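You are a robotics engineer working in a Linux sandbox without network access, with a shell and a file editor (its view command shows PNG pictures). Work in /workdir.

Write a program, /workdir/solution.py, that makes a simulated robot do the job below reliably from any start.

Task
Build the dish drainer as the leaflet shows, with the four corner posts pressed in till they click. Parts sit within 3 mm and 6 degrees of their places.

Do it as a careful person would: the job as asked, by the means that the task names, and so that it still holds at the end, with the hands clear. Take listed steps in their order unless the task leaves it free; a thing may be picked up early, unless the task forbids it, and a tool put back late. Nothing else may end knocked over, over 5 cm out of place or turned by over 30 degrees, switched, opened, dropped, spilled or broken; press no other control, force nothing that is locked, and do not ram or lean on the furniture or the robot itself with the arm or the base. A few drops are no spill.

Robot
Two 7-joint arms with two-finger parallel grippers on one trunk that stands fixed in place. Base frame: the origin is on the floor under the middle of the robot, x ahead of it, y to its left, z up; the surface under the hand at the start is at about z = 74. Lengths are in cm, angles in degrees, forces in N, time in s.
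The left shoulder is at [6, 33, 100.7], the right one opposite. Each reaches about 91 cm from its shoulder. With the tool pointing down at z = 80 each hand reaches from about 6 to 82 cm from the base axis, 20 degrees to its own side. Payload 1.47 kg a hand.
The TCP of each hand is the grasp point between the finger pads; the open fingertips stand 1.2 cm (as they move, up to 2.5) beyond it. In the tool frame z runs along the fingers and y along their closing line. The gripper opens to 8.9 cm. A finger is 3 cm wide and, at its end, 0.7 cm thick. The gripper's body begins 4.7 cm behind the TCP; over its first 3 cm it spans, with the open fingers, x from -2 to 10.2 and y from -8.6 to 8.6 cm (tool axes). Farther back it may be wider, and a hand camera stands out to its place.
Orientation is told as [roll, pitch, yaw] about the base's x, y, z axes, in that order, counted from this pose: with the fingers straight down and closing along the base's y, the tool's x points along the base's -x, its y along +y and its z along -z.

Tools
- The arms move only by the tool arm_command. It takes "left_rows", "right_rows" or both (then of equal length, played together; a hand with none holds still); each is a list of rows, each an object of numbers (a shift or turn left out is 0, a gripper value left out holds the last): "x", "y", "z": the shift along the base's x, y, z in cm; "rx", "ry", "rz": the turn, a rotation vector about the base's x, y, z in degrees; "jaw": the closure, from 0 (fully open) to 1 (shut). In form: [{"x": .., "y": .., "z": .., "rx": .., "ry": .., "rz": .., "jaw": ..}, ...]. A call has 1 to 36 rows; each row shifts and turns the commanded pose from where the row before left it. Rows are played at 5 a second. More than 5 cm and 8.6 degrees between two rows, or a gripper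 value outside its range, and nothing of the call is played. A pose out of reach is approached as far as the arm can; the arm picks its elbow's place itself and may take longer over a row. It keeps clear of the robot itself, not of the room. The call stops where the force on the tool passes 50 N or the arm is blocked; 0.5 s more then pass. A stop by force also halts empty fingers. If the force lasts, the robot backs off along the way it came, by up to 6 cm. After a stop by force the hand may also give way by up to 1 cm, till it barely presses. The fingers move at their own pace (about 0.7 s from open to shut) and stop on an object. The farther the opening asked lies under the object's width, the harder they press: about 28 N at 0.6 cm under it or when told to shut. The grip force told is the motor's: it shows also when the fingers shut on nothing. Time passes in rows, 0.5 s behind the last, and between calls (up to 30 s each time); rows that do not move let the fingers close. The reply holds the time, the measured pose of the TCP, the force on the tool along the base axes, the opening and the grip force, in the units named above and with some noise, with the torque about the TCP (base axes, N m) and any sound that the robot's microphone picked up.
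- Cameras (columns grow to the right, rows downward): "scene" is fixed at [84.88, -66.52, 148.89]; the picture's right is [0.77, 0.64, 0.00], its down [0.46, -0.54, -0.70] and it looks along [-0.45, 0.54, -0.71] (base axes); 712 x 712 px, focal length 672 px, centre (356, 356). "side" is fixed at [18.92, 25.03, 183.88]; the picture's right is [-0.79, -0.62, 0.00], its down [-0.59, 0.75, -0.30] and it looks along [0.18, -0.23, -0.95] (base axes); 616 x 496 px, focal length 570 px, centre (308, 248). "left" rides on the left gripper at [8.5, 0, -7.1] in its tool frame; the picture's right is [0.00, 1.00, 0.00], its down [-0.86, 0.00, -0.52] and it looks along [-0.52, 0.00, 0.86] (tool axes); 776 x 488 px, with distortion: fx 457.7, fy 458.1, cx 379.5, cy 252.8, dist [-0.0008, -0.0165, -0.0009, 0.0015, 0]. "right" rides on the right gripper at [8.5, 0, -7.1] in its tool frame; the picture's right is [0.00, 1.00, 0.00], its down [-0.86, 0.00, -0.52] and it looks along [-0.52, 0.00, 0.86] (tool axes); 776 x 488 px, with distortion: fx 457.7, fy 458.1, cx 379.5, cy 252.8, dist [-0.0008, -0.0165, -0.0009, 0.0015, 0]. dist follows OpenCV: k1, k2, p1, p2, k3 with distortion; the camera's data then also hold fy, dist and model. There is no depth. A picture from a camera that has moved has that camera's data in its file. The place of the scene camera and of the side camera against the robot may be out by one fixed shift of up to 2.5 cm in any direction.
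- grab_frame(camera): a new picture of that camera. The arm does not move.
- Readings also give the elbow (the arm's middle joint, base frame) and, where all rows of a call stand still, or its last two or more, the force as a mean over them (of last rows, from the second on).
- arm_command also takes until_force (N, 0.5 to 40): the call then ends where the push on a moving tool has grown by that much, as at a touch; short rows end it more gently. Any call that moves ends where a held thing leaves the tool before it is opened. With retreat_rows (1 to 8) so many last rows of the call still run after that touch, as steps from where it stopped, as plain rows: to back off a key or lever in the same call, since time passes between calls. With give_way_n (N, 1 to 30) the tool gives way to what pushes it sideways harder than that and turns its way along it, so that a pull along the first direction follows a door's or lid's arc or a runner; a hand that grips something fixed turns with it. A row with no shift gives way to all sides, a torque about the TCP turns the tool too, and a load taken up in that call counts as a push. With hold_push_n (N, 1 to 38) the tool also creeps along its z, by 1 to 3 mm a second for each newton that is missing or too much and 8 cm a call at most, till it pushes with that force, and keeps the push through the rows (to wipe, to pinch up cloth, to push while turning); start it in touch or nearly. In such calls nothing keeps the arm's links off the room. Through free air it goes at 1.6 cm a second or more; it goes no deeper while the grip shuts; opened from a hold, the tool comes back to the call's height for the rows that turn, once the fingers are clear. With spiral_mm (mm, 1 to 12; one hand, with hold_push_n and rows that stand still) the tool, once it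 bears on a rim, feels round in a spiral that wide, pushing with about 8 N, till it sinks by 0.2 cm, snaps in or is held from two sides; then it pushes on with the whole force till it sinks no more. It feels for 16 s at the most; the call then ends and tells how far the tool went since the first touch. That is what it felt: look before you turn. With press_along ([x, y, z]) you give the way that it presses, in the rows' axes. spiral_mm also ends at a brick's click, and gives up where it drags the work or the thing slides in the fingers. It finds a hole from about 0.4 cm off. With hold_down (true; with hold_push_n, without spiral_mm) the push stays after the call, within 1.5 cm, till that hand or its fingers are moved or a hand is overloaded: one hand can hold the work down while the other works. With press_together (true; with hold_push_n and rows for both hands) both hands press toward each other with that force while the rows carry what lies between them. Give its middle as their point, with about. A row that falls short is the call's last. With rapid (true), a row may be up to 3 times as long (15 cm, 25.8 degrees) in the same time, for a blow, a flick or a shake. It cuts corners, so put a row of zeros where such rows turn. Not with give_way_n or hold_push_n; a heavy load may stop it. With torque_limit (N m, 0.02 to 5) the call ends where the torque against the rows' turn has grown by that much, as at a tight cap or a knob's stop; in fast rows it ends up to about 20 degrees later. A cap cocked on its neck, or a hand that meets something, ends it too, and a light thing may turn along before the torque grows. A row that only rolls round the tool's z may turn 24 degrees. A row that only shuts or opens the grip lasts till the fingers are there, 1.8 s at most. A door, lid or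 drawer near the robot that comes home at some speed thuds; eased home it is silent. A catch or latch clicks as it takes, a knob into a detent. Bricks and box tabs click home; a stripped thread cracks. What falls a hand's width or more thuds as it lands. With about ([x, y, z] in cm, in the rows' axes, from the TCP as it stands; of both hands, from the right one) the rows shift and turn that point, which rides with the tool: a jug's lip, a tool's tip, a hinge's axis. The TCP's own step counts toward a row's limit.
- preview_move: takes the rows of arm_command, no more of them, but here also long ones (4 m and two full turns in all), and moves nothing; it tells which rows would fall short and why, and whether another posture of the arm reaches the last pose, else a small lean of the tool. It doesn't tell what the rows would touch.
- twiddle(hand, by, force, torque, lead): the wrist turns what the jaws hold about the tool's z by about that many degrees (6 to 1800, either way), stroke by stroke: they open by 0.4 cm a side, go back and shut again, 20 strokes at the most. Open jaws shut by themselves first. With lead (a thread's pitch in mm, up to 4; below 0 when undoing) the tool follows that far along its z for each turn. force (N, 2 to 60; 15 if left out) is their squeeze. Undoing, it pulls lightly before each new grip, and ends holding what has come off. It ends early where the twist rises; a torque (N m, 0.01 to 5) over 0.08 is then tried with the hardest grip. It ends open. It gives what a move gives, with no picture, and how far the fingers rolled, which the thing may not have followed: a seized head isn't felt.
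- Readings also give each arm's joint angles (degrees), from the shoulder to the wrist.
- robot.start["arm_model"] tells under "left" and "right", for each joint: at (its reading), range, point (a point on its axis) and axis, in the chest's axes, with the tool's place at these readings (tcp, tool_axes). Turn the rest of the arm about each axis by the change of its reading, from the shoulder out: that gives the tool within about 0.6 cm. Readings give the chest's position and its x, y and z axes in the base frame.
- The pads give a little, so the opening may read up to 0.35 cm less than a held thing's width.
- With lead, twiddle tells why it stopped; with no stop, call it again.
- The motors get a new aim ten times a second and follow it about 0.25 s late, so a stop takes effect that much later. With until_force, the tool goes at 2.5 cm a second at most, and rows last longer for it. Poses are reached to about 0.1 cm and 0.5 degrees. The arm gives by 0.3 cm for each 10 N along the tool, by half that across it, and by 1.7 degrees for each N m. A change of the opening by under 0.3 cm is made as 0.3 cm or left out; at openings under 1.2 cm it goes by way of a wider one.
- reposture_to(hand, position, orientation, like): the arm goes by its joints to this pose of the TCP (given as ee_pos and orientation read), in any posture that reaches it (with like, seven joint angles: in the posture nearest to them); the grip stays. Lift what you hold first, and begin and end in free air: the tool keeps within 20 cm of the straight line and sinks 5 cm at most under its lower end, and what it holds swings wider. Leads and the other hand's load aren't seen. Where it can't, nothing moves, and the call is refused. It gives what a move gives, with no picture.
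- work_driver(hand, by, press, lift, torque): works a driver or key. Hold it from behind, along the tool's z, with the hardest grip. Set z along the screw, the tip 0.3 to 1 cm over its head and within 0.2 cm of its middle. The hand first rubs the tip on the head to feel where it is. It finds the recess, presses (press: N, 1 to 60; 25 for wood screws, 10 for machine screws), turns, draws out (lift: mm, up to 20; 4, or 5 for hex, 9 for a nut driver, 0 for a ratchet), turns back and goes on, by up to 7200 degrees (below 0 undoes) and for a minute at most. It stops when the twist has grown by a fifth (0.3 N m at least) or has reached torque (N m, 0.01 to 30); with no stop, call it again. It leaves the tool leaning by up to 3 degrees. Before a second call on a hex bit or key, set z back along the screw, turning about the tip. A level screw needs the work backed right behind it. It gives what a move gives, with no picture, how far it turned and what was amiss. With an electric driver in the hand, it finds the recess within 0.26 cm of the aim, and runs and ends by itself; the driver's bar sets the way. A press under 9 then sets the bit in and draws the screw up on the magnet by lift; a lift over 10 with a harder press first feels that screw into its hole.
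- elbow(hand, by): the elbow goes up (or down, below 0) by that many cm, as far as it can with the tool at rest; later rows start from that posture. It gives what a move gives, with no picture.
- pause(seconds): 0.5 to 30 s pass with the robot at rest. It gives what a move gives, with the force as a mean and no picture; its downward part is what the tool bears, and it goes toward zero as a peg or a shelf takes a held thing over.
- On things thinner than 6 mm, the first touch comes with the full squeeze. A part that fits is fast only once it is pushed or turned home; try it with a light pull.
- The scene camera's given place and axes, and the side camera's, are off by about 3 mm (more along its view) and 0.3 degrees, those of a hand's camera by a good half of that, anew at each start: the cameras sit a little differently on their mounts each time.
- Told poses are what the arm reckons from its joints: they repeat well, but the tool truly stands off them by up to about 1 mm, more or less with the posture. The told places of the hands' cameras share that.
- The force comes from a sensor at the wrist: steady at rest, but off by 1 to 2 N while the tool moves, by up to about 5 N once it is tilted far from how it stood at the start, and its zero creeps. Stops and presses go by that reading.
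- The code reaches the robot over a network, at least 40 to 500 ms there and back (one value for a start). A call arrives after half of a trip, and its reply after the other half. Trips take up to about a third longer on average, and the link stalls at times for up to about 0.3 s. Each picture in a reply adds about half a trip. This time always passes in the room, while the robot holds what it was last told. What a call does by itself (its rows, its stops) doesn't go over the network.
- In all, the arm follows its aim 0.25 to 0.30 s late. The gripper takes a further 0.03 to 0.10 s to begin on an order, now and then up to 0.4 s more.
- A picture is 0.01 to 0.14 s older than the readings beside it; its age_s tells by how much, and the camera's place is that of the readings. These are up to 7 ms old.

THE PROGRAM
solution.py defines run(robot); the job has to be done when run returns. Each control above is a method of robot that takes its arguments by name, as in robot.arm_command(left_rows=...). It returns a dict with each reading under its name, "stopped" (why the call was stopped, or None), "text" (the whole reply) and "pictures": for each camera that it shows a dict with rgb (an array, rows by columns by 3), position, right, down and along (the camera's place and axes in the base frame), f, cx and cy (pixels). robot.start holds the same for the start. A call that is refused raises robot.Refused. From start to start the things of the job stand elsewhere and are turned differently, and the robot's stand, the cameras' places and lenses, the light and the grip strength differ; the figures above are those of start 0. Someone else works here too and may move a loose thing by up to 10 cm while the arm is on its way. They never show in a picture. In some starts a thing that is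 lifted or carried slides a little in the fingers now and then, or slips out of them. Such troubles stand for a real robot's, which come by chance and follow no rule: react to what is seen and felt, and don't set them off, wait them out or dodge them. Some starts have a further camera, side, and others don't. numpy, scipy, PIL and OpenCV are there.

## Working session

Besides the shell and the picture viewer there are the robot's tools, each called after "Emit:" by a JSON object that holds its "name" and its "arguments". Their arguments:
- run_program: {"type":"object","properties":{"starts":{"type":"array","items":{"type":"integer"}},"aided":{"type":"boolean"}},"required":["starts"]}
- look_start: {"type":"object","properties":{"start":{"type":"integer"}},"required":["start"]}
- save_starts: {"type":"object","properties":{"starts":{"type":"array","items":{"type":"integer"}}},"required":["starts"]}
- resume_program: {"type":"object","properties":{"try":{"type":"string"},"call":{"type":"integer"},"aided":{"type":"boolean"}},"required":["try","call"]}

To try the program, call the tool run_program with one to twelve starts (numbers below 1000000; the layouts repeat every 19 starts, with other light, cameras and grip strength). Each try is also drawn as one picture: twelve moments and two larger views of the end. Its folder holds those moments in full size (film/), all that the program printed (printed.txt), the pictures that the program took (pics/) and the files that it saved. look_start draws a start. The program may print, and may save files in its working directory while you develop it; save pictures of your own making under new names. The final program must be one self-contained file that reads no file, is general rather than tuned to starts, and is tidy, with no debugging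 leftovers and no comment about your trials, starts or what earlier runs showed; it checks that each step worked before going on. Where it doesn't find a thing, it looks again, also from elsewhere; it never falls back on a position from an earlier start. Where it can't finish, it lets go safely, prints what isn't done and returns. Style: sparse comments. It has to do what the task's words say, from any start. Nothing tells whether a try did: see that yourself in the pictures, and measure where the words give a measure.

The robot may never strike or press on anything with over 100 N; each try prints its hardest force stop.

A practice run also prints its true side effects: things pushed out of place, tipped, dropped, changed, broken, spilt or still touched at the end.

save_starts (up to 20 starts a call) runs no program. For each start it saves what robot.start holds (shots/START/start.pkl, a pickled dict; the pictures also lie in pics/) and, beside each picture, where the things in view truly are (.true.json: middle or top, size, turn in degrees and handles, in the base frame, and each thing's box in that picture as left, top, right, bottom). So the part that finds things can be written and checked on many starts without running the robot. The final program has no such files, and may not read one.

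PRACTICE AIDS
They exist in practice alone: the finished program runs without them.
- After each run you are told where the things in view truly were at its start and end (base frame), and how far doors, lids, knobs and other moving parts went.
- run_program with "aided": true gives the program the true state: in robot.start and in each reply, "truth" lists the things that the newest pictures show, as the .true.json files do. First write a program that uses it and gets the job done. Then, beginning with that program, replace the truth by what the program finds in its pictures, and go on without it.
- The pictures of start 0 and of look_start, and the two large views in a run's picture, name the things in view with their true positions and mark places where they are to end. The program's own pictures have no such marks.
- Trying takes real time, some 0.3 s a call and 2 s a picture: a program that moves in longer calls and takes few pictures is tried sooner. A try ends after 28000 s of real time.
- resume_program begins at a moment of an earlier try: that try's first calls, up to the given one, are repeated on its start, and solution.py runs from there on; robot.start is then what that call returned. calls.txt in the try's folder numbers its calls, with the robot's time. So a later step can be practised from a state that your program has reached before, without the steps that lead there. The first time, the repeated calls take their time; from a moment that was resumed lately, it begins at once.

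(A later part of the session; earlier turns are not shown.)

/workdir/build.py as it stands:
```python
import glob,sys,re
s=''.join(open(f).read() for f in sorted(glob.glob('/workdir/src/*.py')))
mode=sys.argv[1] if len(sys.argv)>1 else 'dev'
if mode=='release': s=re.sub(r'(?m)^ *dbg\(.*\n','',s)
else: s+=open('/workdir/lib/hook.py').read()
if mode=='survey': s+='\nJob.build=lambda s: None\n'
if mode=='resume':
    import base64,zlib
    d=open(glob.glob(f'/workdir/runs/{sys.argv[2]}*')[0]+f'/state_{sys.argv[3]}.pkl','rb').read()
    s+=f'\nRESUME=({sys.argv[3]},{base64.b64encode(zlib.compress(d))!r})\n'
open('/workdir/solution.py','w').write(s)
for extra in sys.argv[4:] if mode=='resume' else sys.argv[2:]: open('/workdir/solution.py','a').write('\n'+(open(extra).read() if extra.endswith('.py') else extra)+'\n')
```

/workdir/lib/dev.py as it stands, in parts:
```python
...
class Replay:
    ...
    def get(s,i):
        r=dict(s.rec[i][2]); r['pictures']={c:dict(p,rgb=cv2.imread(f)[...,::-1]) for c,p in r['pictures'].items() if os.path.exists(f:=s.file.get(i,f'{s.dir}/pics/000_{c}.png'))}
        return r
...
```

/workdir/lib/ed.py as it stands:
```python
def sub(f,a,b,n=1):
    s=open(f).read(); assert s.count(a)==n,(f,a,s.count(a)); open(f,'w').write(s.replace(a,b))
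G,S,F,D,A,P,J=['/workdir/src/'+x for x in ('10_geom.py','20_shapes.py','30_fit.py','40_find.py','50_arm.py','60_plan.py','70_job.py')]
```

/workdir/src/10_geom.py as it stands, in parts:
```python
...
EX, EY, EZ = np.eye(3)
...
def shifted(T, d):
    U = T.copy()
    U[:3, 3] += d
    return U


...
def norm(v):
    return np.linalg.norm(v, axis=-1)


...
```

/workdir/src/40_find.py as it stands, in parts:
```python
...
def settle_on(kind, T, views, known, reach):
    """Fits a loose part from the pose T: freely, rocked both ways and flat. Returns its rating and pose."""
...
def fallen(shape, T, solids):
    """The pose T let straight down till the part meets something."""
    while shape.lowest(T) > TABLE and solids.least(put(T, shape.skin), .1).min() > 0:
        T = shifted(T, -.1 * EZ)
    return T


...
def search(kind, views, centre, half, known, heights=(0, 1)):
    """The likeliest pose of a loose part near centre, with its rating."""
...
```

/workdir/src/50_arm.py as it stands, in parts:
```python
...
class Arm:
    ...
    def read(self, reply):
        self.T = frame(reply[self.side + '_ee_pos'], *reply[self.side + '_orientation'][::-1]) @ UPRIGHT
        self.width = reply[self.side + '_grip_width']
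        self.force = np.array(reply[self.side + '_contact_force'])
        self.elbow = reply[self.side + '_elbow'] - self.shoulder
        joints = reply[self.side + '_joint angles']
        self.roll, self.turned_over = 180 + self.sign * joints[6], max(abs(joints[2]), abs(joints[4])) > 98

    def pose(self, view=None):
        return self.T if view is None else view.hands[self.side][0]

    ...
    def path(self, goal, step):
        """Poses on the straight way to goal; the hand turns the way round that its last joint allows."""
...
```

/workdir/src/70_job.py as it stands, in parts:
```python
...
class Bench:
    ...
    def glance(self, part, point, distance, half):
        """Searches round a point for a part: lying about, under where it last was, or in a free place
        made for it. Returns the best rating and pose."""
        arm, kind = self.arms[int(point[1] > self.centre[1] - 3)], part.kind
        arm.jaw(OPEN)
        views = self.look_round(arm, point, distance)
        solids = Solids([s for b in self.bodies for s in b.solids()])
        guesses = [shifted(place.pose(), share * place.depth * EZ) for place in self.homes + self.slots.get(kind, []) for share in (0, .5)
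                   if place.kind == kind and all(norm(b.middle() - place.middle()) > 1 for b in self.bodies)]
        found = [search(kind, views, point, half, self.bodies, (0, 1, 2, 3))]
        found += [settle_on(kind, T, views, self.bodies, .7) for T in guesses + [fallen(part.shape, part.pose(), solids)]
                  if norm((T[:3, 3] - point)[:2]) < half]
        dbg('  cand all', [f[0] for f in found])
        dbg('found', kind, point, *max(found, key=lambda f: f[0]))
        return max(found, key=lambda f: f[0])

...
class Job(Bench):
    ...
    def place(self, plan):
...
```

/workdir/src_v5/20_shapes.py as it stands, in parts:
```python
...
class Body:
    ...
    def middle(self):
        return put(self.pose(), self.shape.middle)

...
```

View /workdir/v/a.png

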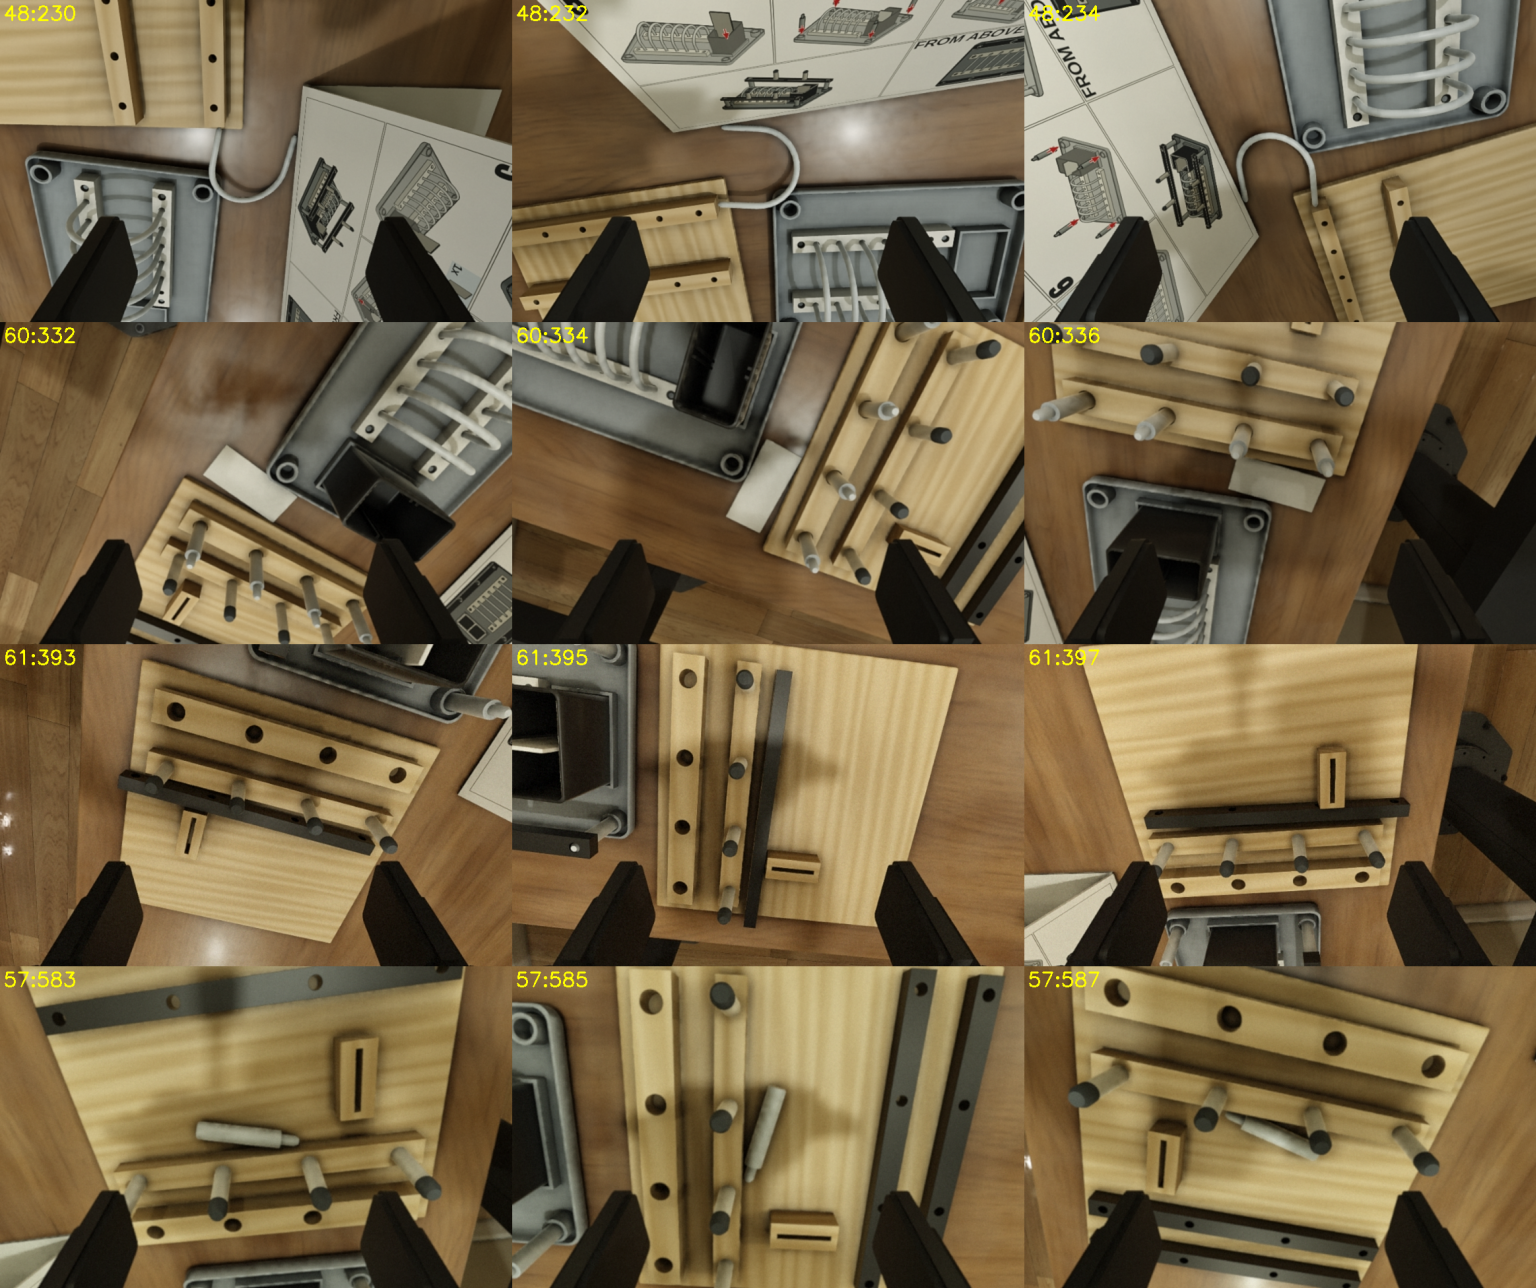

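```bash
cd /workdir; cat > t23.py <<'E'
import sys,glob,re,collections,numpy as np
S=collections.defaultdict(list)
for f in sorted(sum((glob.glob(f'runs/{a}_start*/log.txt') for a in sys.argv[1:]),[])):
    run=f.split('/')[1].replace('_start',':'); L=open(f).read().split('\n')
    for i,l in enumerate(L):
        w=l.replace('(',' ').replace(')',' ').split()
        if len(w)<3: continue
        if w[1]=='pre': S['pre '+w[2]].append((float(w[3]),run,w[0]))
        if w[1]=='check':
            audit=any('AUDIT' in x and x.split()[0]==w[0] for x in L[i:i+25])
            if not audit or int(w[4])>30: S[('audit ' if audit else 'check ')+w[2]].append((float(w[3]),run,w[0]))
        if w[1]=='fixture': S['fix '+w[2]].append((float(w[-1]),run,w[0]))
        if w[1]=='anchor': S['anchor'].append((max(float(w[2])*int(w[3])/(int(w[3])+20),float(w[4])*int(w[5])/(int(w[5])+20)),run,w[0]))
for k,v in sorted(S.items()):
    v.sort(); print(k,len(v),'med %.2f'%v[len(v)//2][0],' '.join('%.2f@%s/%s'%x for x in v[:5]))
E
python t23.py 018 019 020
```

```text
anchor 996 med 0.77 0.45@018:29/450 0.46@018:29/447 0.49@020:29/551 0.52@018:32/431 0.52@019:44/565
audit divider 35 med 0.73 0.59@018:32/464 0.59@018:32/479 0.59@020:29/425 0.64@018:30/507 0.66@018:30/492
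audit holder 37 med 0.67 0.57@018:32/464 0.58@018:30/492 0.58@018:30/507 0.58@018:32/479 0.61@018:29/506
audit hoop 235 med 0.69 0.57@018:32/479 0.58@018:23/468 0.58@018:30/492 0.58@018:30/507 0.58@018:32/464
audit peg 104 med 0.77 0.64@018:32/464 0.66@018:32/479 0.68@018:23/468 0.68@018:30/507 0.68@018:32/479
audit post 128 med 0.73 0.50@018:30/507 0.52@018:30/492 0.54@018:32/479 0.54@018:34/485 0.55@018:32/464
audit rail 59 med 0.73 0.20@020:64/559 0.66@018:32/464 0.67@018:30/492 0.67@018:30/507 0.67@018:32/479
audit runner 85 med 0.82 0.73@018:32/464 0.74@018:32/479 0.74@018:34/457 0.74@020:29/127 0.74@020:29/425
check divider 22 med 0.70 0.54@018:30/260 0.55@019:44/357 0.58@018:23/244 0.60@018:29/262 0.60@018:41/264
check holder 26 med 0.57 0.33@020:47/341 0.49@020:29/248 0.51@018:30/241 0.52@018:41/242 0.52@020:64/318
check hoop 225 med 0.64 0.44@018:32/193 0.46@018:29/125 0.49@018:32/175 0.50@018:29/145 0.50@018:32/103
check peg 68 med 0.71 0.52@018:32/456 0.54@020:29/597 0.57@018:29/497 0.58@018:30/465 0.59@018:34/381
check post 82 med 0.73 0.57@020:57/503 0.59@018:28/303 0.60@018:54/365 0.60@018:54/389 0.61@019:44/382
check rail 36 med 0.78 0.62@018:30/402 0.63@018:29/412 0.67@018:23/370 0.68@018:28/393 0.68@018:30/382
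check runner 65 med 0.87 0.80@019:50/110 0.81@019:50/132 0.81@020:29/54 0.81@020:59/67 0.82@018:25/84
fix base 36 med 0.83 0.66@018:41/0 0.68@019:50/0 0.71@020:58/0 0.72@018:34/0 0.76@018:32/0
fix leaflet 36 med 0.97 0.80@018:26/29 0.85@019:45/31 0.87@018:34/26 0.89@020:61/28 0.90@020:57/32
fix rack 36 med 0.82 0.72@018:32/30 0.75@018:29/34 0.76@020:61/28 0.77@019:42/30 0.77@019:45/31
fix tray 36 med 0.81 0.74@020:57/17 0.76@019:46/15 0.76@019:55/19 0.78@020:29/16 0.79@018:24/19
pre divider 33 med 0.74 0.51@018:32/223 0.54@019:50/421 0.59@020:57/328 0.61@020:62/289 0.66@020:62/275
pre holder 41 med 0.58 0.30@020:47/284 0.33@020:47/275 0.33@020:47/451 0.35@020:47/466 0.42@020:47/318
pre hoop 200 med 0.78 0.48@019:48/241 0.49@019:48/235 0.55@019:43/281 0.61@019:43/273 0.65@020:64/155
pre peg 71 med 0.77 0.59@020:58/490 0.65@018:34/412 0.65@020:29/560 0.68@018:30/427 0.68@018:30/449
pre post 89 med 0.77 0.19@020:62/355 0.59@018:32/274 0.61@020:29/274 0.62@018:29/268 0.62@018:29/356
pre rail 44 med 0.85 0.61@020:47/702 0.69@020:64/523 0.70@020:47/726 0.77@020:64/532 0.78@020:64/510
pre runner 87 med 0.81 0.21@019:44/68 0.56@020:73/320 0.56@020:73/711 0.59@020:73/78 0.61@020:73/407
```

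```bash
cd /workdir; cat > /tmp/e.py <<'E'
import sys; sys.path.insert(0,'/workdir/lib')
from ed import *
sub(J,'''        guesses = [shifted(place.pose(), share * place.depth * EZ) for place in self.homes + self.slots.get(kind, []) for share in (0, .5)
                   if place.kind == kind and all(norm(b.middle() - place.middle()) > 1 for b in self.bodies)]
        found = [search(kind, views, point, half, self.bodies, (0, 1, 2, 3))]
        found += [settle_on(kind, T, views, self.bodies, .7) for T in guesses + [fallen(part.shape, part.pose(), solids)]
                  if norm((T[:3, 3] - point)[:2]) < half]
''','''        guesses = [(.1, shifted(place.pose(), share * place.depth * EZ)) for place in self.homes + self.slots.get(kind, [])
                   for share in (0, .5) if place.kind == kind and all(norm(b.middle() - place.middle()) > 1 for b in self.bodies)]
        found = [search(kind, views, point, half, self.bodies, (0, 1, 2, 3))]
        for favour, guess in guesses + [(0, fallen(part.shape, part.pose(), solids))]:
            if norm((guess[:3, 3] - point)[:2]) < half:
                rated, T = settle_on(kind, guess, views, self.bodies, .7)
                found.append((rated + favour * (rated > .4), T))
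''')
E
python /tmp/e.py; python build.py dev; python t20.py 019_start39 019_start40 2>&1 | cut -c1-200
```

```text
39 0 hoop [54.81 24.9  81.52] was  0.29 <65.99 -6.16 75.30|89.2 90.0 0.0> now 0.77 <49.56 8.20 74.74|0.8 -2.4 -86.6> 4s
40 0 hoop [56.57 15.12 81.63] was  0.38 <56.42 15.43 75.93|4.2 -4.5 90.2> now 0.85 <56.57 15.11 75.24|-0.9 0.1 90.2> 3s
40 1 post [ 56.6  -21.35  84.73] was  0.49 <71.64 -11.76 75.42|82.5 90.0 0.0> now 0.66 <56.72 -21.63 76.56|-1.6 77.6 -74.3> 5s
```

Emit:
{"name": "run_program", "arguments": {"starts": [92,111,79,81,82,85,90,84,87,88,89,91]}}

```text
start 92: the program ran to its end; ended at 1036 s after 612 calls; force stops 0; side effects: none; picture: runs/021_start92/film.png
truly, at the start (base frame, cm): drainer base middle [44.8, -9.2, 75.2], turned -89.0 degrees; hoop runner middle [48.8, 37.6, 75.0], turned 1.0 degrees; hoop runner middle [24.5, 28.2, 75.0], turned 84.0 degrees; plate hoop middle [49.6, 31.8, 79.4], turned -95.0 degrees; plate hoop middle [49.3, 27.7, 79.4], turned -95.0 degrees; plate hoop middle [49.0, 23.6, 79.4], turned -95.0 degrees; plate hoop middle [48.6, 19.5, 79.4], turned -95.0 degrees; plate hoop middle [48.3, 15.4, 79.4], turned -95.0 degrees; plate hoop middle [48.0, 11.3, 79.4], turned -95.0 degrees; side rail middle [43.5, -52.4, 75.7], turned 0.0 degrees; side rail middle [43.5, -47.6, 75.7], turned 0.0 degrees; cup peg middle [33.0, -34.7, 78.6], turned -90.0 degrees; cup peg middle [40.0, -34.7, 78.6], turned -90.0 degrees; cup peg middle [47.0, -34.7, 78.6], turned -90.0 degrees; cup peg middle [54.0, -34.7, 78.6], turned -90.0 degrees; cutlery holder middle [41.2, -58.1, 78.2], turned 102.0 degrees
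truly, at the end (base frame, cm): drainer base middle [44.7, -9.3, 75.2], turned -89.0 degrees; hoop runner middle [48.7, -6.0, 75.5], turned 91.0 degrees; hoop runner middle [40.7, -6.2, 75.5], turned -89.0 degrees; plate hoop middle [44.9, -12.3, 78.9], turned -89.0 degrees; plate hoop middle [44.8, -9.8, 78.9], turned -89.0 degrees; plate hoop middle [44.8, -7.3, 78.9], turned -89.0 degrees; plate hoop middle [44.7, -4.9, 78.9], turned -89.0 degrees; plate hoop middle [44.7, -2.3, 78.9], turned -89.0 degrees; plate hoop middle [44.6, 0.2, 78.9], turned -89.0 degrees; side rail middle [53.0, -9.1, 82.0], turned 91.0 degrees; side rail middle [36.5, -9.3, 82.0], turned 91.0 degrees; cup peg middle [36.4, -4.8, 84.7], turned -119.0 degrees; cup peg middle [36.6, -13.8, 84.7], turned 61.0 degrees; cup peg middle [52.9, -4.6, 84.7], turned 61.0 degrees; cup peg middle [53.1, -13.6, 84.7], turned 61.0 degrees; cutlery holder middle [44.8, -18.7, 78.9], turned 91.0 degrees
The drainer is built.

start 111: the program ran to its end; ended at 1100 s after 613 calls; force stops 0; side effects: none; picture: runs/021_start111/film.png
truly, at the start (base frame, cm): drainer base middle [44.8, -9.2, 75.2], turned -89.0 degrees; hoop runner middle [48.8, 37.6, 75.0], turned 1.0 degrees; hoop runner middle [24.5, 28.2, 75.0], turned 84.0 degrees; plate hoop middle [49.6, 31.8, 79.4], turned -95.0 degrees; plate hoop middle [49.3, 27.7, 79.4], turned -95.0 degrees; plate hoop middle [49.0, 23.6, 79.4], turned -95.0 degrees; plate hoop middle [48.6, 19.5, 79.4], turned -95.0 degrees; plate hoop middle [48.3, 15.4, 79.4], turned -95.0 degrees; plate hoop middle [48.0, 11.3, 79.4], turned -95.0 degrees; side rail middle [43.5, -52.4, 75.7], turned 0.0 degrees; side rail middle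 [43.5, -47.6, 75.7], turned 0.0 degrees; cup peg middle [33.0, -34.7, 78.6], turned -90.0 degrees; cup peg middle [40.0, -34.7, 78.6], turned -90.0 degrees; cup peg middle [47.0, -34.7, 78.6], turned -90.0 degrees; cup peg middle [54.0, -34.7, 78.6], turned -90.0 degrees; cutlery holder middle [41.2, -58.1, 78.2], turned 102.0 degrees
truly, at the end (base frame, cm): drainer base middle [44.7, -9.3, 75.2], turned -89.0 degrees; hoop runner middle [48.6, -6.1, 75.5], turned 91.0 degrees; hoop runner middle [40.6, -6.2, 75.5], turned -89.0 degrees; plate hoop middle [44.7, -12.3, 78.9], turned -89.0 degrees; plate hoop middle [44.7, -9.9, 78.9], turned -89.0 degrees; plate hoop middle [44.6, -7.3, 78.9], turned -89.0 degrees; plate hoop middle [44.5, -4.8, 78.9], turned -89.0 degrees; plate hoop middle [44.6, -2.3, 78.9], turned -89.0 degrees; plate hoop middle [44.4, 0.1, 78.9], turned -89.0 degrees; side rail middle [52.9, -9.2, 82.0], turned 91.0 degrees; side rail middle [36.5, -9.5, 82.0], turned 91.0 degrees; cup peg middle [36.4, -5.0, 84.7], turned -119.0 degrees; cup peg middle [36.6, -13.9, 84.7], turned 61.0 degrees; cup peg middle [52.9, -4.8, 84.7], turned 61.0 degrees; cup peg middle [53.0, -13.7, 84.7], turned 61.0 degrees; cutlery holder middle [44.8, -18.7, 78.9], turned 91.0 degrees
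The drainer is built.

start 79: the program ran to its end; ended at 1447 s after 701 calls; force stops 0; side effects: none; picture: runs/021_start79/film.png
truly, at the start (base frame, cm): drainer base middle [57.1, -1.1, 75.2], turned -90.0 degrees; hoop runner middle [46.2, 24.3, 75.8], turned -102.0 degrees; hoop runner middle [37.5, 29.8, 75.0], turned 97.0 degrees; plate hoop middle [62.2, 39.2, 79.4], turned -86.0 degrees; plate hoop middle [62.5, 35.1, 79.4], turned -86.0 degrees; plate hoop middle [62.7, 31.0, 79.4], turned -86.0 degrees; plate hoop middle [63.0, 26.9, 79.4], turned -86.0 degrees; plate hoop middle [63.2, 22.8, 79.4], turned -86.0 degrees; plate hoop middle [63.5, 18.7, 79.4], turned -86.0 degrees; side rail middle [54.3, -46.5, 75.7], turned -1.0 degrees; side rail middle [54.4, -41.7, 75.7], turned -1.0 degrees; cup peg middle [44.2, -28.5, 78.6], turned -91.0 degrees; cup peg middle [51.2, -28.7, 78.6], turned -91.0 degrees; cup peg middle [58.2, -28.8, 78.6], turned -91.0 degrees; cup peg middle [65.2, -29.0, 78.6], turned -91.0 degrees; cutlery holder middle [60.6, -35.4, 79.2], turned -91.0 degrees
truly, at the end (base frame, cm): drainer base middle [56.8, -1.6, 75.2], turned -90.0 degrees; hoop runner middle [52.8, 1.6, 75.5], turned -90.0 degrees; hoop runner middle [60.8, 1.6, 75.5], turned 90.0 degrees; plate hoop middle [56.9, -4.7, 78.9], turned -90.0 degrees; plate hoop middle [56.8, -2.2, 78.9], turned -90.0 degrees; plate hoop middle [56.9, 0.3, 78.9], turned -90.0 degrees; plate hoop middle [56.9, 2.8, 78.9], turned -90.0 degrees; plate hoop middle [56.8, 5.3, 78.9], turned -90.0 degrees; plate hoop middle [56.8, 7.9, 78.9], turned -90.0 degrees; side rail middle [65.1, -1.6, 82.0], turned 90.0 degrees; side rail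 middle [48.7, -1.6, 82.0], turned 90.0 degrees; cup peg middle [48.6, 2.9, 84.7], turned 60.0 degrees; cup peg middle [48.7, -6.1, 84.7], turned 57.0 degrees; cup peg middle [65.1, -6.1, 84.7], turned 60.0 degrees; cup peg middle [65.1, 2.9, 84.7], turned -45.0 degrees; cutlery holder middle [56.9, -11.1, 78.9], turned -90.0 degrees
The drainer is built.

start 81: the program ran to its end; ended at 918 s after 506 calls; force stops 0; side effects: none; picture: runs/021_start81/film.png
truly, at the start (base frame, cm): drainer base middle [44.7, 1.5, 75.2], turned -88.0 degrees; hoop runner middle [62.1, 33.2, 74.8], turned 98.0 degrees; hoop runner middle [25.6, 14.9, 74.8], turned -86.0 degrees; plate hoop middle [51.5, 41.5, 79.4], turned -90.0 degrees; plate hoop middle [51.5, 37.4, 79.4], turned -90.0 degrees; plate hoop middle [51.5, 33.3, 79.4], turned -90.0 degrees; plate hoop middle [51.5, 29.2, 79.4], turned -90.0 degrees; plate hoop middle [51.5, 25.1, 79.4], turned -90.0 degrees; plate hoop middle [51.5, 21.0, 79.4], turned -90.0 degrees; side rail middle [45.8, -42.9, 75.7], turned 3.0 degrees; side rail middle [45.5, -38.1, 75.7], turned 3.0 degrees; cup peg middle [34.2, -25.9, 78.6], turned -87.0 degrees; cup peg middle [41.2, -25.5, 78.6], turned -87.0 degrees; cup peg middle [48.2, -25.0, 78.6], turned -87.0 degrees; cup peg middle [55.2, -24.6, 78.6], turned -87.0 degrees; cutlery holder middle [51.1, -31.4, 79.2], turned -87.0 degrees
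truly, at the end (base frame, cm): drainer base middle [44.7, 1.3, 75.2], turned -88.0 degrees; hoop runner middle [40.6, 4.4, 75.5], turned -88.0 degrees; hoop runner middle [48.6, 4.7, 75.5], turned -88.0 degrees; plate hoop middle [44.8, -1.7, 78.9], turned -88.0 degrees; plate hoop middle [44.7, 0.8, 78.9], turned -88.0 degrees; plate hoop middle [44.7, 3.3, 78.9], turned -88.0 degrees; plate hoop middle [44.6, 5.8, 78.9], turned -88.0 degrees; plate hoop middle [44.5, 8.3, 78.9], turned -88.0 degrees; plate hoop middle [44.5, 10.8, 78.9], turned -88.0 degrees; side rail middle [52.9, 1.6, 82.0], turned 92.0 degrees; side rail middle [36.5, 1.1, 82.0], turned 92.0 degrees; cup peg middle [36.3, 5.5, 84.7], turned -58.0 degrees; cup peg middle [36.6, -3.4, 84.7], turned 62.0 degrees; cup peg middle [52.8, 6.1, 84.7], turned 61.0 degrees; cup peg middle [53.1, -2.9, 84.7], turned 61.0 degrees; cutlery holder middle [45.0, -8.1, 78.9], turned -89.0 degrees
The drainer is built.

start 82: the program ran to its end; ended at 908 s after 492 calls; force stops 0; side effects: none; picture: runs/021_start82/film.png
truly, at the start (base frame, cm): drainer base middle [48.5, -2.3, 75.2], turned -92.0 degrees; hoop runner middle [44.3, 44.2, 75.2], turned 8.0 degrees; hoop runner middle [65.2, 38.7, 74.8], turned -91.0 degrees; plate hoop middle [54.8, 37.5, 79.4], turned -95.0 degrees; plate hoop middle [54.4, 33.4, 79.4], turned -95.0 degrees; plate hoop middle [54.1, 29.3, 79.4], turned -95.0 degrees; plate hoop middle [53.8, 25.2, 79.4], turned -95.0 degrees; plate hoop middle [53.4, 21.1, 79.4], turned -95.0 degrees; plate hoop middle [53.1, 17.0, 79.4], turned -95.0 degrees; side rail middle [48.5, -47.4, 75.7], turned 0.0 degrees; side rail middle [48.5, -42.6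, 75.7], turned 0.0 degrees; cup peg middle [38.0, -29.7, 78.6], turned -90.0 degrees; cup peg middle [45.0, -29.7, 78.6], turned -90.0 degrees; cup peg middle [52.0, -29.7, 78.6], turned -90.0 degrees; cup peg middle [59.0, -29.7, 78.6], turned -90.0 degrees; cutlery holder middle [66.0, -32.0, 78.8], turned 156.0 degrees
truly, at the end (base frame, cm): drainer base middle [48.5, -2.5, 75.2], turned -92.0 degrees; hoop runner middle [52.6, 0.5, 75.5], turned -92.0 degrees; hoop runner middle [44.6, 0.8, 75.5], turned 88.0 degrees; plate hoop middle [48.3, -5.5, 78.9], turned -92.0 degrees; plate hoop middle [48.5, -3.1, 78.9], turned -92.0 degrees; plate hoop middle [48.6, -0.5, 78.9], turned -92.0 degrees; plate hoop middle [48.7, 1.9, 78.9], turned -92.0 degrees; plate hoop middle [48.7, 4.4, 78.9], turned -92.0 degrees; plate hoop middle [48.8, 6.9, 78.9], turned -92.0 degrees; side rail middle [56.7, -2.8, 82.0], turned 88.0 degrees; side rail middle [40.3, -2.2, 82.0], turned 88.0 degrees; cup peg middle [40.5, 2.3, 84.7], turned 58.0 degrees; cup peg middle [40.2, -6.7, 84.7], turned 58.0 degrees; cup peg middle [56.9, 1.7, 84.7], turned 58.0 degrees; cup peg middle [56.6, -7.2, 84.7], turned 58.0 degrees; cutlery holder middle [48.1, -11.9, 78.9], turned 88.0 degrees
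The drainer is built.

start 85: the program ran to its end; ended at 1046 s after 510 calls; force stops 0; side effects: none; picture: runs/021_start85/film.png
truly, at the start (base frame, cm): drainer base middle [65.3, -4.6, 75.2], turned -90.0 degrees; hoop runner middle [82.9, 29.7, 74.8], turned 88.0 degrees; hoop runner middle [51.6, 25.2, 75.8], turned -63.0 degrees; plate hoop middle [72.2, 35.9, 79.4], turned -89.0 degrees; plate hoop middle [72.3, 31.8, 79.4], turned -89.0 degrees; plate hoop middle [72.3, 27.7, 79.4], turned -89.0 degrees; plate hoop middle [72.4, 23.6, 79.4], turned -89.0 degrees; plate hoop middle [72.4, 19.5, 79.4], turned -89.0 degrees; plate hoop middle [72.5, 15.4, 79.4], turned -89.0 degrees; side rail middle [63.1, -48.6, 75.7], turned 2.0 degrees; side rail middle [63.0, -43.8, 75.7], turned 2.0 degrees; cup peg middle [52.0, -31.3, 78.6], turned -88.0 degrees; cup peg middle [59.0, -31.1, 78.6], turned -88.0 degrees; cup peg middle [66.0, -30.8, 78.6], turned -88.0 degrees; cup peg middle [73.0, -30.6, 78.6], turned -88.0 degrees; cutlery holder middle [76.1, -37.9, 79.2], turned -83.0 degrees
truly, at the end (base frame, cm): drainer base middle [65.3, -4.7, 75.2], turned -90.0 degrees; hoop runner middle [69.3, -1.5, 75.5], turned 90.0 degrees; hoop runner middle [61.3, -1.5, 75.5], turned -90.0 degrees; plate hoop middle [65.2, -7.7, 78.9], turned -90.0 degrees; plate hoop middle [65.3, 4.7, 78.9], turned -90.0 degrees; plate hoop middle [65.3, 2.3, 78.9], turned -90.0 degrees; plate hoop middle [65.3, -5.2, 78.9], turned -90.0 degrees; plate hoop middle [65.3, -2.8, 78.9], turned -90.0 degrees; plate hoop middle [65.3, -0.2, 78.9], turned -90.0 degrees; side rail middle [73.6, -4.7, 82.0], turned 90.0 degrees; side rail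 middle [57.2, -4.6, 82.0], turned 90.0 degrees; cup peg middle [57.2, -0.2, 84.7], turned 60.0 degrees; cup peg middle [57.1, -9.1, 84.7], turned 59.0 degrees; cup peg middle [73.6, -9.2, 84.7], turned -15.0 degrees; cup peg middle [73.6, -0.2, 84.7], turned -31.0 degrees; cutlery holder middle [65.4, -14.0, 78.9], turned -90.0 degrees
The drainer is built.

start 90: the program ran to its end; ended at 1107 s after 606 calls; force stops 0; side effects: none; picture: runs/021_start90/film.png
truly, at the start (base frame, cm): drainer base middle [47.2, 4.7, 75.2], turned -85.0 degrees; hoop runner middle [26.6, 14.6, 75.3], turned -91.0 degrees; hoop runner middle [27.0, 39.1, 75.8], turned -125.0 degrees; plate hoop middle [48.9, 44.9, 79.4], turned -91.0 degrees; plate hoop middle [48.9, 40.8, 79.4], turned -91.0 degrees; plate hoop middle [48.8, 36.7, 79.4], turned -91.0 degrees; plate hoop middle [48.8, 32.6, 79.4], turned -91.0 degrees; plate hoop middle [48.7, 28.5, 79.4], turned -91.0 degrees; plate hoop middle [48.7, 24.4, 79.4], turned -91.0 degrees; side rail middle [44.6, -38.3, 75.7], turned 2.0 degrees; side rail middle [44.4, -33.5, 75.7], turned 2.0 degrees; cup peg middle [33.6, -20.9, 78.6], turned -88.0 degrees; cup peg middle [40.6, -20.7, 78.6], turned -88.0 degrees; cup peg middle [47.6, -20.5, 78.6], turned -88.0 degrees; cup peg middle [54.6, -20.3, 78.6], turned -88.0 degrees; cutlery holder middle [50.3, -26.9, 79.2], turned -88.0 degrees
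truly, at the end (base frame, cm): drainer base middle [47.2, 4.6, 75.2], turned -85.0 degrees; hoop runner middle [50.9, 8.1, 75.5], turned -85.0 degrees; hoop runner middle [42.9, 7.4, 75.5], turned 95.0 degrees; plate hoop middle [47.5, 1.6, 78.9], turned -85.0 degrees; plate hoop middle [47.3, 4.0, 78.9], turned -85.0 degrees; plate hoop middle [47.0, 6.5, 78.9], turned -85.0 degrees; plate hoop middle [46.8, 9.0, 78.9], turned -85.0 degrees; plate hoop middle [46.7, 11.5, 78.9], turned -85.0 degrees; plate hoop middle [46.4, 14.0, 78.9], turned -85.0 degrees; side rail middle [55.4, 5.3, 82.0], turned 95.0 degrees; side rail middle [39.1, 3.9, 82.0], turned 95.0 degrees; cup peg middle [38.7, 8.4, 84.7], turned -70.0 degrees; cup peg middle [39.5, -0.6, 84.7], turned 50.0 degrees; cup peg middle [55.1, 9.8, 84.7], turned 50.0 degrees; cup peg middle [55.8, 0.8, 84.7], turned 50.0 degrees; cutlery holder middle [48.0, -4.8, 78.9], turned -85.0 degrees
The drainer is built.

start 84: the program ran to its end; ended at 895 s after 463 calls; force stops 0; side effects: none; picture: runs/021_start84/film.png
truly, at the start (base frame, cm): drainer base middle [65.5, 4.8, 75.2], turned -91.0 degrees; hoop runner middle [58.7, 38.5, 75.8], turned -87.0 degrees; hoop runner middle [48.3, 38.4, 75.8], turned -63.0 degrees; plate hoop middle [69.7, 49.2, 79.4], turned -87.0 degrees; plate hoop middle [69.9, 45.1, 79.4], turned -87.0 degrees; plate hoop middle [70.1, 41.0, 79.4], turned -87.0 degrees; plate hoop middle [70.2, 36.9, 79.4], turned -87.0 degrees; plate hoop middle [70.4, 32.8, 79.4], turned -87.0 degrees; plate hoop middle [70.6, 28.8, 79.4], turned -87.0 degrees; side rail middle [64.3, -38.4, 75.7], turned 5.0 degrees; side rail middle [63.9, -33.6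, 75.7], turned 5.0 degrees; cup peg middle [52.3, -21.8, 78.6], turned -85.0 degrees; cup peg middle [59.2, -21.1, 78.6], turned -85.0 degrees; cup peg middle [66.2, -20.5, 78.6], turned -85.0 degrees; cup peg middle [73.2, -19.8, 78.6], turned -85.0 degrees; cutlery holder middle [74.8, -26.8, 79.2], turned 103.0 degrees
truly, at the end (base frame, cm): drainer base middle [65.5, 4.7, 75.2], turned -91.0 degrees; hoop runner middle [61.5, 7.9, 75.5], turned 89.0 degrees; hoop runner middle [69.5, 7.8, 75.5], turned -91.0 degrees; plate hoop middle [65.4, 1.6, 78.9], turned -91.0 degrees; plate hoop middle [65.5, 4.1, 78.9], turned -91.0 degrees; plate hoop middle [65.5, 6.6, 78.9], turned -91.0 degrees; plate hoop middle [65.6, 9.1, 78.9], turned -91.0 degrees; plate hoop middle [65.6, 11.6, 78.9], turned -91.0 degrees; plate hoop middle [65.6, 14.1, 78.9], turned -91.0 degrees; side rail middle [73.7, 4.5, 82.0], turned 89.0 degrees; side rail middle [57.3, 4.9, 82.0], turned 89.0 degrees; cup peg middle [73.8, 9.0, 84.7], turned -16.0 degrees; cup peg middle [57.4, 9.4, 84.7], turned 59.0 degrees; cup peg middle [57.2, 0.4, 84.7], turned 58.0 degrees; cup peg middle [73.7, 0.0, 84.7], turned -46.0 degrees; cutlery holder middle [65.3, -4.7, 78.9], turned 89.0 degrees
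The drainer is built.

start 87: the program ran to its end; ended at 851 s after 494 calls; force stops 0; side effects: none; picture: runs/021_start87/film.png
truly, at the start (base frame, cm): drainer base middle [52.9, 6.6, 75.2], turned -95.0 degrees; hoop runner middle [42.5, 38.9, 75.8], turned -111.0 degrees; hoop runner middle [33.2, 39.2, 75.5], turned -92.0 degrees; plate hoop middle [55.8, 49.3, 79.4], turned -84.0 degrees; plate hoop middle [56.2, 45.2, 79.4], turned -84.0 degrees; plate hoop middle [56.7, 41.1, 79.4], turned -84.0 degrees; plate hoop middle [57.1, 37.1, 79.4], turned -84.0 degrees; plate hoop middle [57.6, 33.0, 79.4], turned -84.0 degrees; plate hoop middle [58.0, 28.9, 79.4], turned -84.0 degrees; side rail middle [50.1, -36.6, 75.7], turned -1.0 degrees; side rail middle [50.2, -31.8, 75.7], turned -1.0 degrees; cup peg middle [39.8, -18.8, 78.6], turned -91.0 degrees; cup peg middle [46.8, -18.8, 78.6], turned -91.0 degrees; cup peg middle [53.8, -18.9, 78.6], turned -91.0 degrees; cup peg middle [60.8, -19.0, 78.6], turned -91.0 degrees; cutlery holder middle [51.5, -45.2, 78.2], turned 126.0 degrees
truly, at the end (base frame, cm): drainer base middle [52.9, 6.5, 75.2], turned -95.0 degrees; hoop runner middle [57.2, 9.3, 75.5], turned 85.0 degrees; hoop runner middle [49.2, 10.0, 75.5], turned -95.0 degrees; plate hoop middle [52.7, 3.5, 78.9], turned -95.0 degrees; plate hoop middle [52.9, 6.0, 78.9], turned -95.0 degrees; plate hoop middle [53.0, 8.4, 78.9], turned -95.0 degrees; plate hoop middle [53.4, 10.9, 78.9], turned -95.0 degrees; plate hoop middle [53.6, 13.4, 78.9], turned -95.0 degrees; plate hoop middle [53.8, 15.9, 78.9], turned -95.0 degrees; side rail middle [61.1, 5.8, 82.0], turned 85.0 degrees; side rail middle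 [44.7, 7.2, 82.0], turned 85.0 degrees; cup peg middle [61.5, 10.3, 84.7], turned -50.0 degrees; cup peg middle [45.1, 11.7, 84.7], turned 40.0 degrees; cup peg middle [44.3, 2.7, 84.7], turned 40.0 degrees; cup peg middle [60.7, 1.4, 84.7], turned 40.0 degrees; cutlery holder middle [52.1, -2.9, 78.9], turned 85.0 degrees
The drainer is built.

start 88: the program ran to its end; ended at 833 s after 450 calls; force stops 0; side effects: none; picture: runs/021_start88/film.png
truly, at the start (base frame, cm): drainer base middle [66.9, 9.4, 75.2], turned -96.0 degrees; hoop runner middle [58.3, 48.6, 75.8], turned -112.0 degrees; hoop runner middle [46.4, 30.0, 74.8], turned -85.0 degrees; plate hoop middle [73.2, 49.7, 79.4], turned -93.0 degrees; plate hoop middle [73.0, 45.6, 79.4], turned -93.0 degrees; plate hoop middle [72.8, 41.5, 79.4], turned -93.0 degrees; plate hoop middle [72.6, 37.4, 79.4], turned -93.0 degrees; plate hoop middle [72.4, 33.3, 79.4], turned -93.0 degrees; plate hoop middle [72.2, 29.3, 79.4], turned -93.0 degrees; side rail middle [63.5, -37.4, 75.7], turned 0.0 degrees; side rail middle [63.5, -32.6, 75.7], turned 0.0 degrees; cup peg middle [53.0, -19.7, 78.6], turned -90.0 degrees; cup peg middle [60.0, -19.7, 78.6], turned -90.0 degrees; cup peg middle [67.0, -19.7, 78.6], turned -90.0 degrees; cup peg middle [74.0, -19.7, 78.6], turned -90.0 degrees; cutlery holder middle [68.9, -44.1, 78.2], turned -177.0 degrees
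truly, at the end (base frame, cm): drainer base middle [67.0, 9.4, 75.2], turned -96.0 degrees; hoop runner middle [71.3, 12.2, 75.5], turned 84.0 degrees; hoop runner middle [63.3, 13.0, 75.5], turned -96.0 degrees; plate hoop middle [66.6, 6.5, 78.9], turned -96.0 degrees; plate hoop middle [66.8, 8.9, 78.9], turned -96.0 degrees; plate hoop middle [67.2, 11.4, 78.9], turned -96.0 degrees; plate hoop middle [67.5, 13.9, 78.9], turned -96.0 degrees; plate hoop middle [67.7, 16.3, 78.9], turned -96.0 degrees; plate hoop middle [68.0, 18.8, 78.9], turned -96.0 degrees; side rail middle [75.2, 8.6, 82.0], turned 84.0 degrees; side rail middle [58.8, 10.3, 82.0], turned 84.0 degrees; cup peg middle [75.6, 13.0, 84.7], turned -21.0 degrees; cup peg middle [74.7, 4.1, 84.7], turned -66.0 degrees; cup peg middle [58.4, 5.9, 84.7], turned 39.0 degrees; cup peg middle [59.3, 14.8, 84.7], turned -6.0 degrees; cutlery holder middle [66.0, 0.1, 78.9], turned -96.0 degrees
The drainer is built.

start 89: the program ran to its end; ended at 918 s after 484 calls; force stops 0; side effects: none; picture: runs/021_start89/film.png
truly, at the start (base frame, cm): drainer base middle [58.3, 10.2, 75.2], turned -89.0 degrees; hoop runner middle [51.4, 51.7, 75.8], turned -100.0 degrees; hoop runner middle [37.6, 37.1, 75.8], turned 57.0 degrees; plate hoop middle [60.2, 50.7, 79.4], turned -96.0 degrees; plate hoop middle [59.8, 46.6, 79.4], turned -96.0 degrees; plate hoop middle [59.4, 42.5, 79.4], turned -96.0 degrees; plate hoop middle [59.0, 38.5, 79.4], turned -96.0 degrees; plate hoop middle [58.6, 34.4, 79.4], turned -96.0 degrees; plate hoop middle [58.2, 30.3, 79.4], turned -96.0 degrees; side rail middle [54.9, -31.8, 75.7], turned 0.0 degrees; side rail middle [54.9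, -27.0, 75.7], turned 0.0 degrees; cup peg middle [44.5, -14.1, 78.6], turned -90.0 degrees; cup peg middle [51.5, -14.1, 78.6], turned -90.0 degrees; cup peg middle [58.5, -14.1, 78.6], turned -90.0 degrees; cup peg middle [65.5, -14.1, 78.6], turned -90.0 degrees; cutlery holder middle [62.5, -20.9, 79.2], turned 104.0 degrees
truly, at the end (base frame, cm): drainer base middle [58.1, 10.1, 75.2], turned -89.0 degrees; hoop runner middle [54.1, 13.2, 75.5], turned 91.0 degrees; hoop runner middle [62.1, 13.3, 75.5], turned -89.0 degrees; plate hoop middle [58.1, 6.8, 78.9], turned -89.0 degrees; plate hoop middle [58.2, 9.5, 78.9], turned -89.0 degrees; plate hoop middle [58.1, 12.0, 78.9], turned -89.0 degrees; plate hoop middle [58.1, 14.5, 78.9], turned -89.0 degrees; plate hoop middle [58.0, 17.0, 78.9], turned -89.0 degrees; plate hoop middle [58.0, 19.5, 78.9], turned -89.0 degrees; side rail middle [66.3, 10.2, 82.0], turned 91.0 degrees; side rail middle [49.9, 10.0, 82.0], turned 91.0 degrees; cup peg middle [66.4, 5.7, 84.7], turned -59.0 degrees; cup peg middle [66.3, 14.7, 84.7], turned -59.0 degrees; cup peg middle [49.9, 5.6, 84.7], turned 46.0 degrees; cup peg middle [49.8, 14.5, 84.7], turned 46.0 degrees; cutlery holder middle [58.2, 0.7, 78.9], turned 90.0 degrees
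The drainer is built.

start 91: the program ran to its end; ended at 876 s after 472 calls; force stops 0; side effects: none; picture: runs/021_start91/film.png
truly, at the start (base frame, cm): drainer base middle [62.5, 11.5, 75.2], turned -89.0 degrees; hoop runner middle [65.2, 60.9, 74.8], turned -29.0 degrees; hoop runner middle [41.2, 24.9, 75.5], turned 93.0 degrees; plate hoop middle [63.2, 50.8, 79.4], turned -91.0 degrees; plate hoop middle [63.1, 46.7, 79.4], turned -91.0 degrees; plate hoop middle [63.1, 42.6, 79.4], turned -91.0 degrees; plate hoop middle [63.0, 38.5, 79.4], turned -91.0 degrees; plate hoop middle [62.9, 34.4, 79.4], turned -91.0 degrees; plate hoop middle [62.8, 30.3, 79.4], turned -91.0 degrees; side rail middle [58.5, -32.4, 75.7], turned 0.0 degrees; side rail middle [58.5, -27.6, 75.7], turned 0.0 degrees; cup peg middle [48.0, -14.7, 78.6], turned -90.0 degrees; cup peg middle [55.0, -14.7, 78.6], turned -90.0 degrees; cup peg middle [62.0, -14.7, 78.6], turned -90.0 degrees; cup peg middle [69.0, -14.7, 78.6], turned -90.0 degrees; cutlery holder middle [76.0, -23.3, 78.2], turned -1.0 degrees
truly, at the end (base frame, cm): drainer base middle [62.5, 11.5, 75.2], turned -90.0 degrees; hoop runner middle [58.6, 14.6, 75.5], turned -90.0 degrees; hoop runner middle [66.6, 14.7, 75.5], turned 90.0 degrees; plate hoop middle [62.6, 8.4, 78.9], turned -89.0 degrees; plate hoop middle [62.6, 10.9, 78.9], turned -89.0 degrees; plate hoop middle [62.5, 13.4, 78.9], turned -89.0 degrees; plate hoop middle [62.5, 15.8, 78.9], turned -89.0 degrees; plate hoop middle [62.5, 18.4, 78.9], turned -90.0 degrees; plate hoop middle [62.5, 20.8, 78.9], turned -89.0 degrees; side rail middle [70.8, 11.5, 82.0], turned 90.0 degrees; side rail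 middle [54.4, 11.5, 82.0], turned 91.0 degrees; cup peg middle [54.3, 15.9, 84.7], turned -75.0 degrees; cup peg middle [70.8, 16.0, 84.7], turned -60.0 degrees; cup peg middle [70.8, 7.0, 84.7], turned -105.0 degrees; cup peg middle [54.4, 7.0, 84.7], turned 46.0 degrees; cutlery holder middle [62.6, 2.1, 78.9], turned -89.0 degrees
The drainer is built.
```

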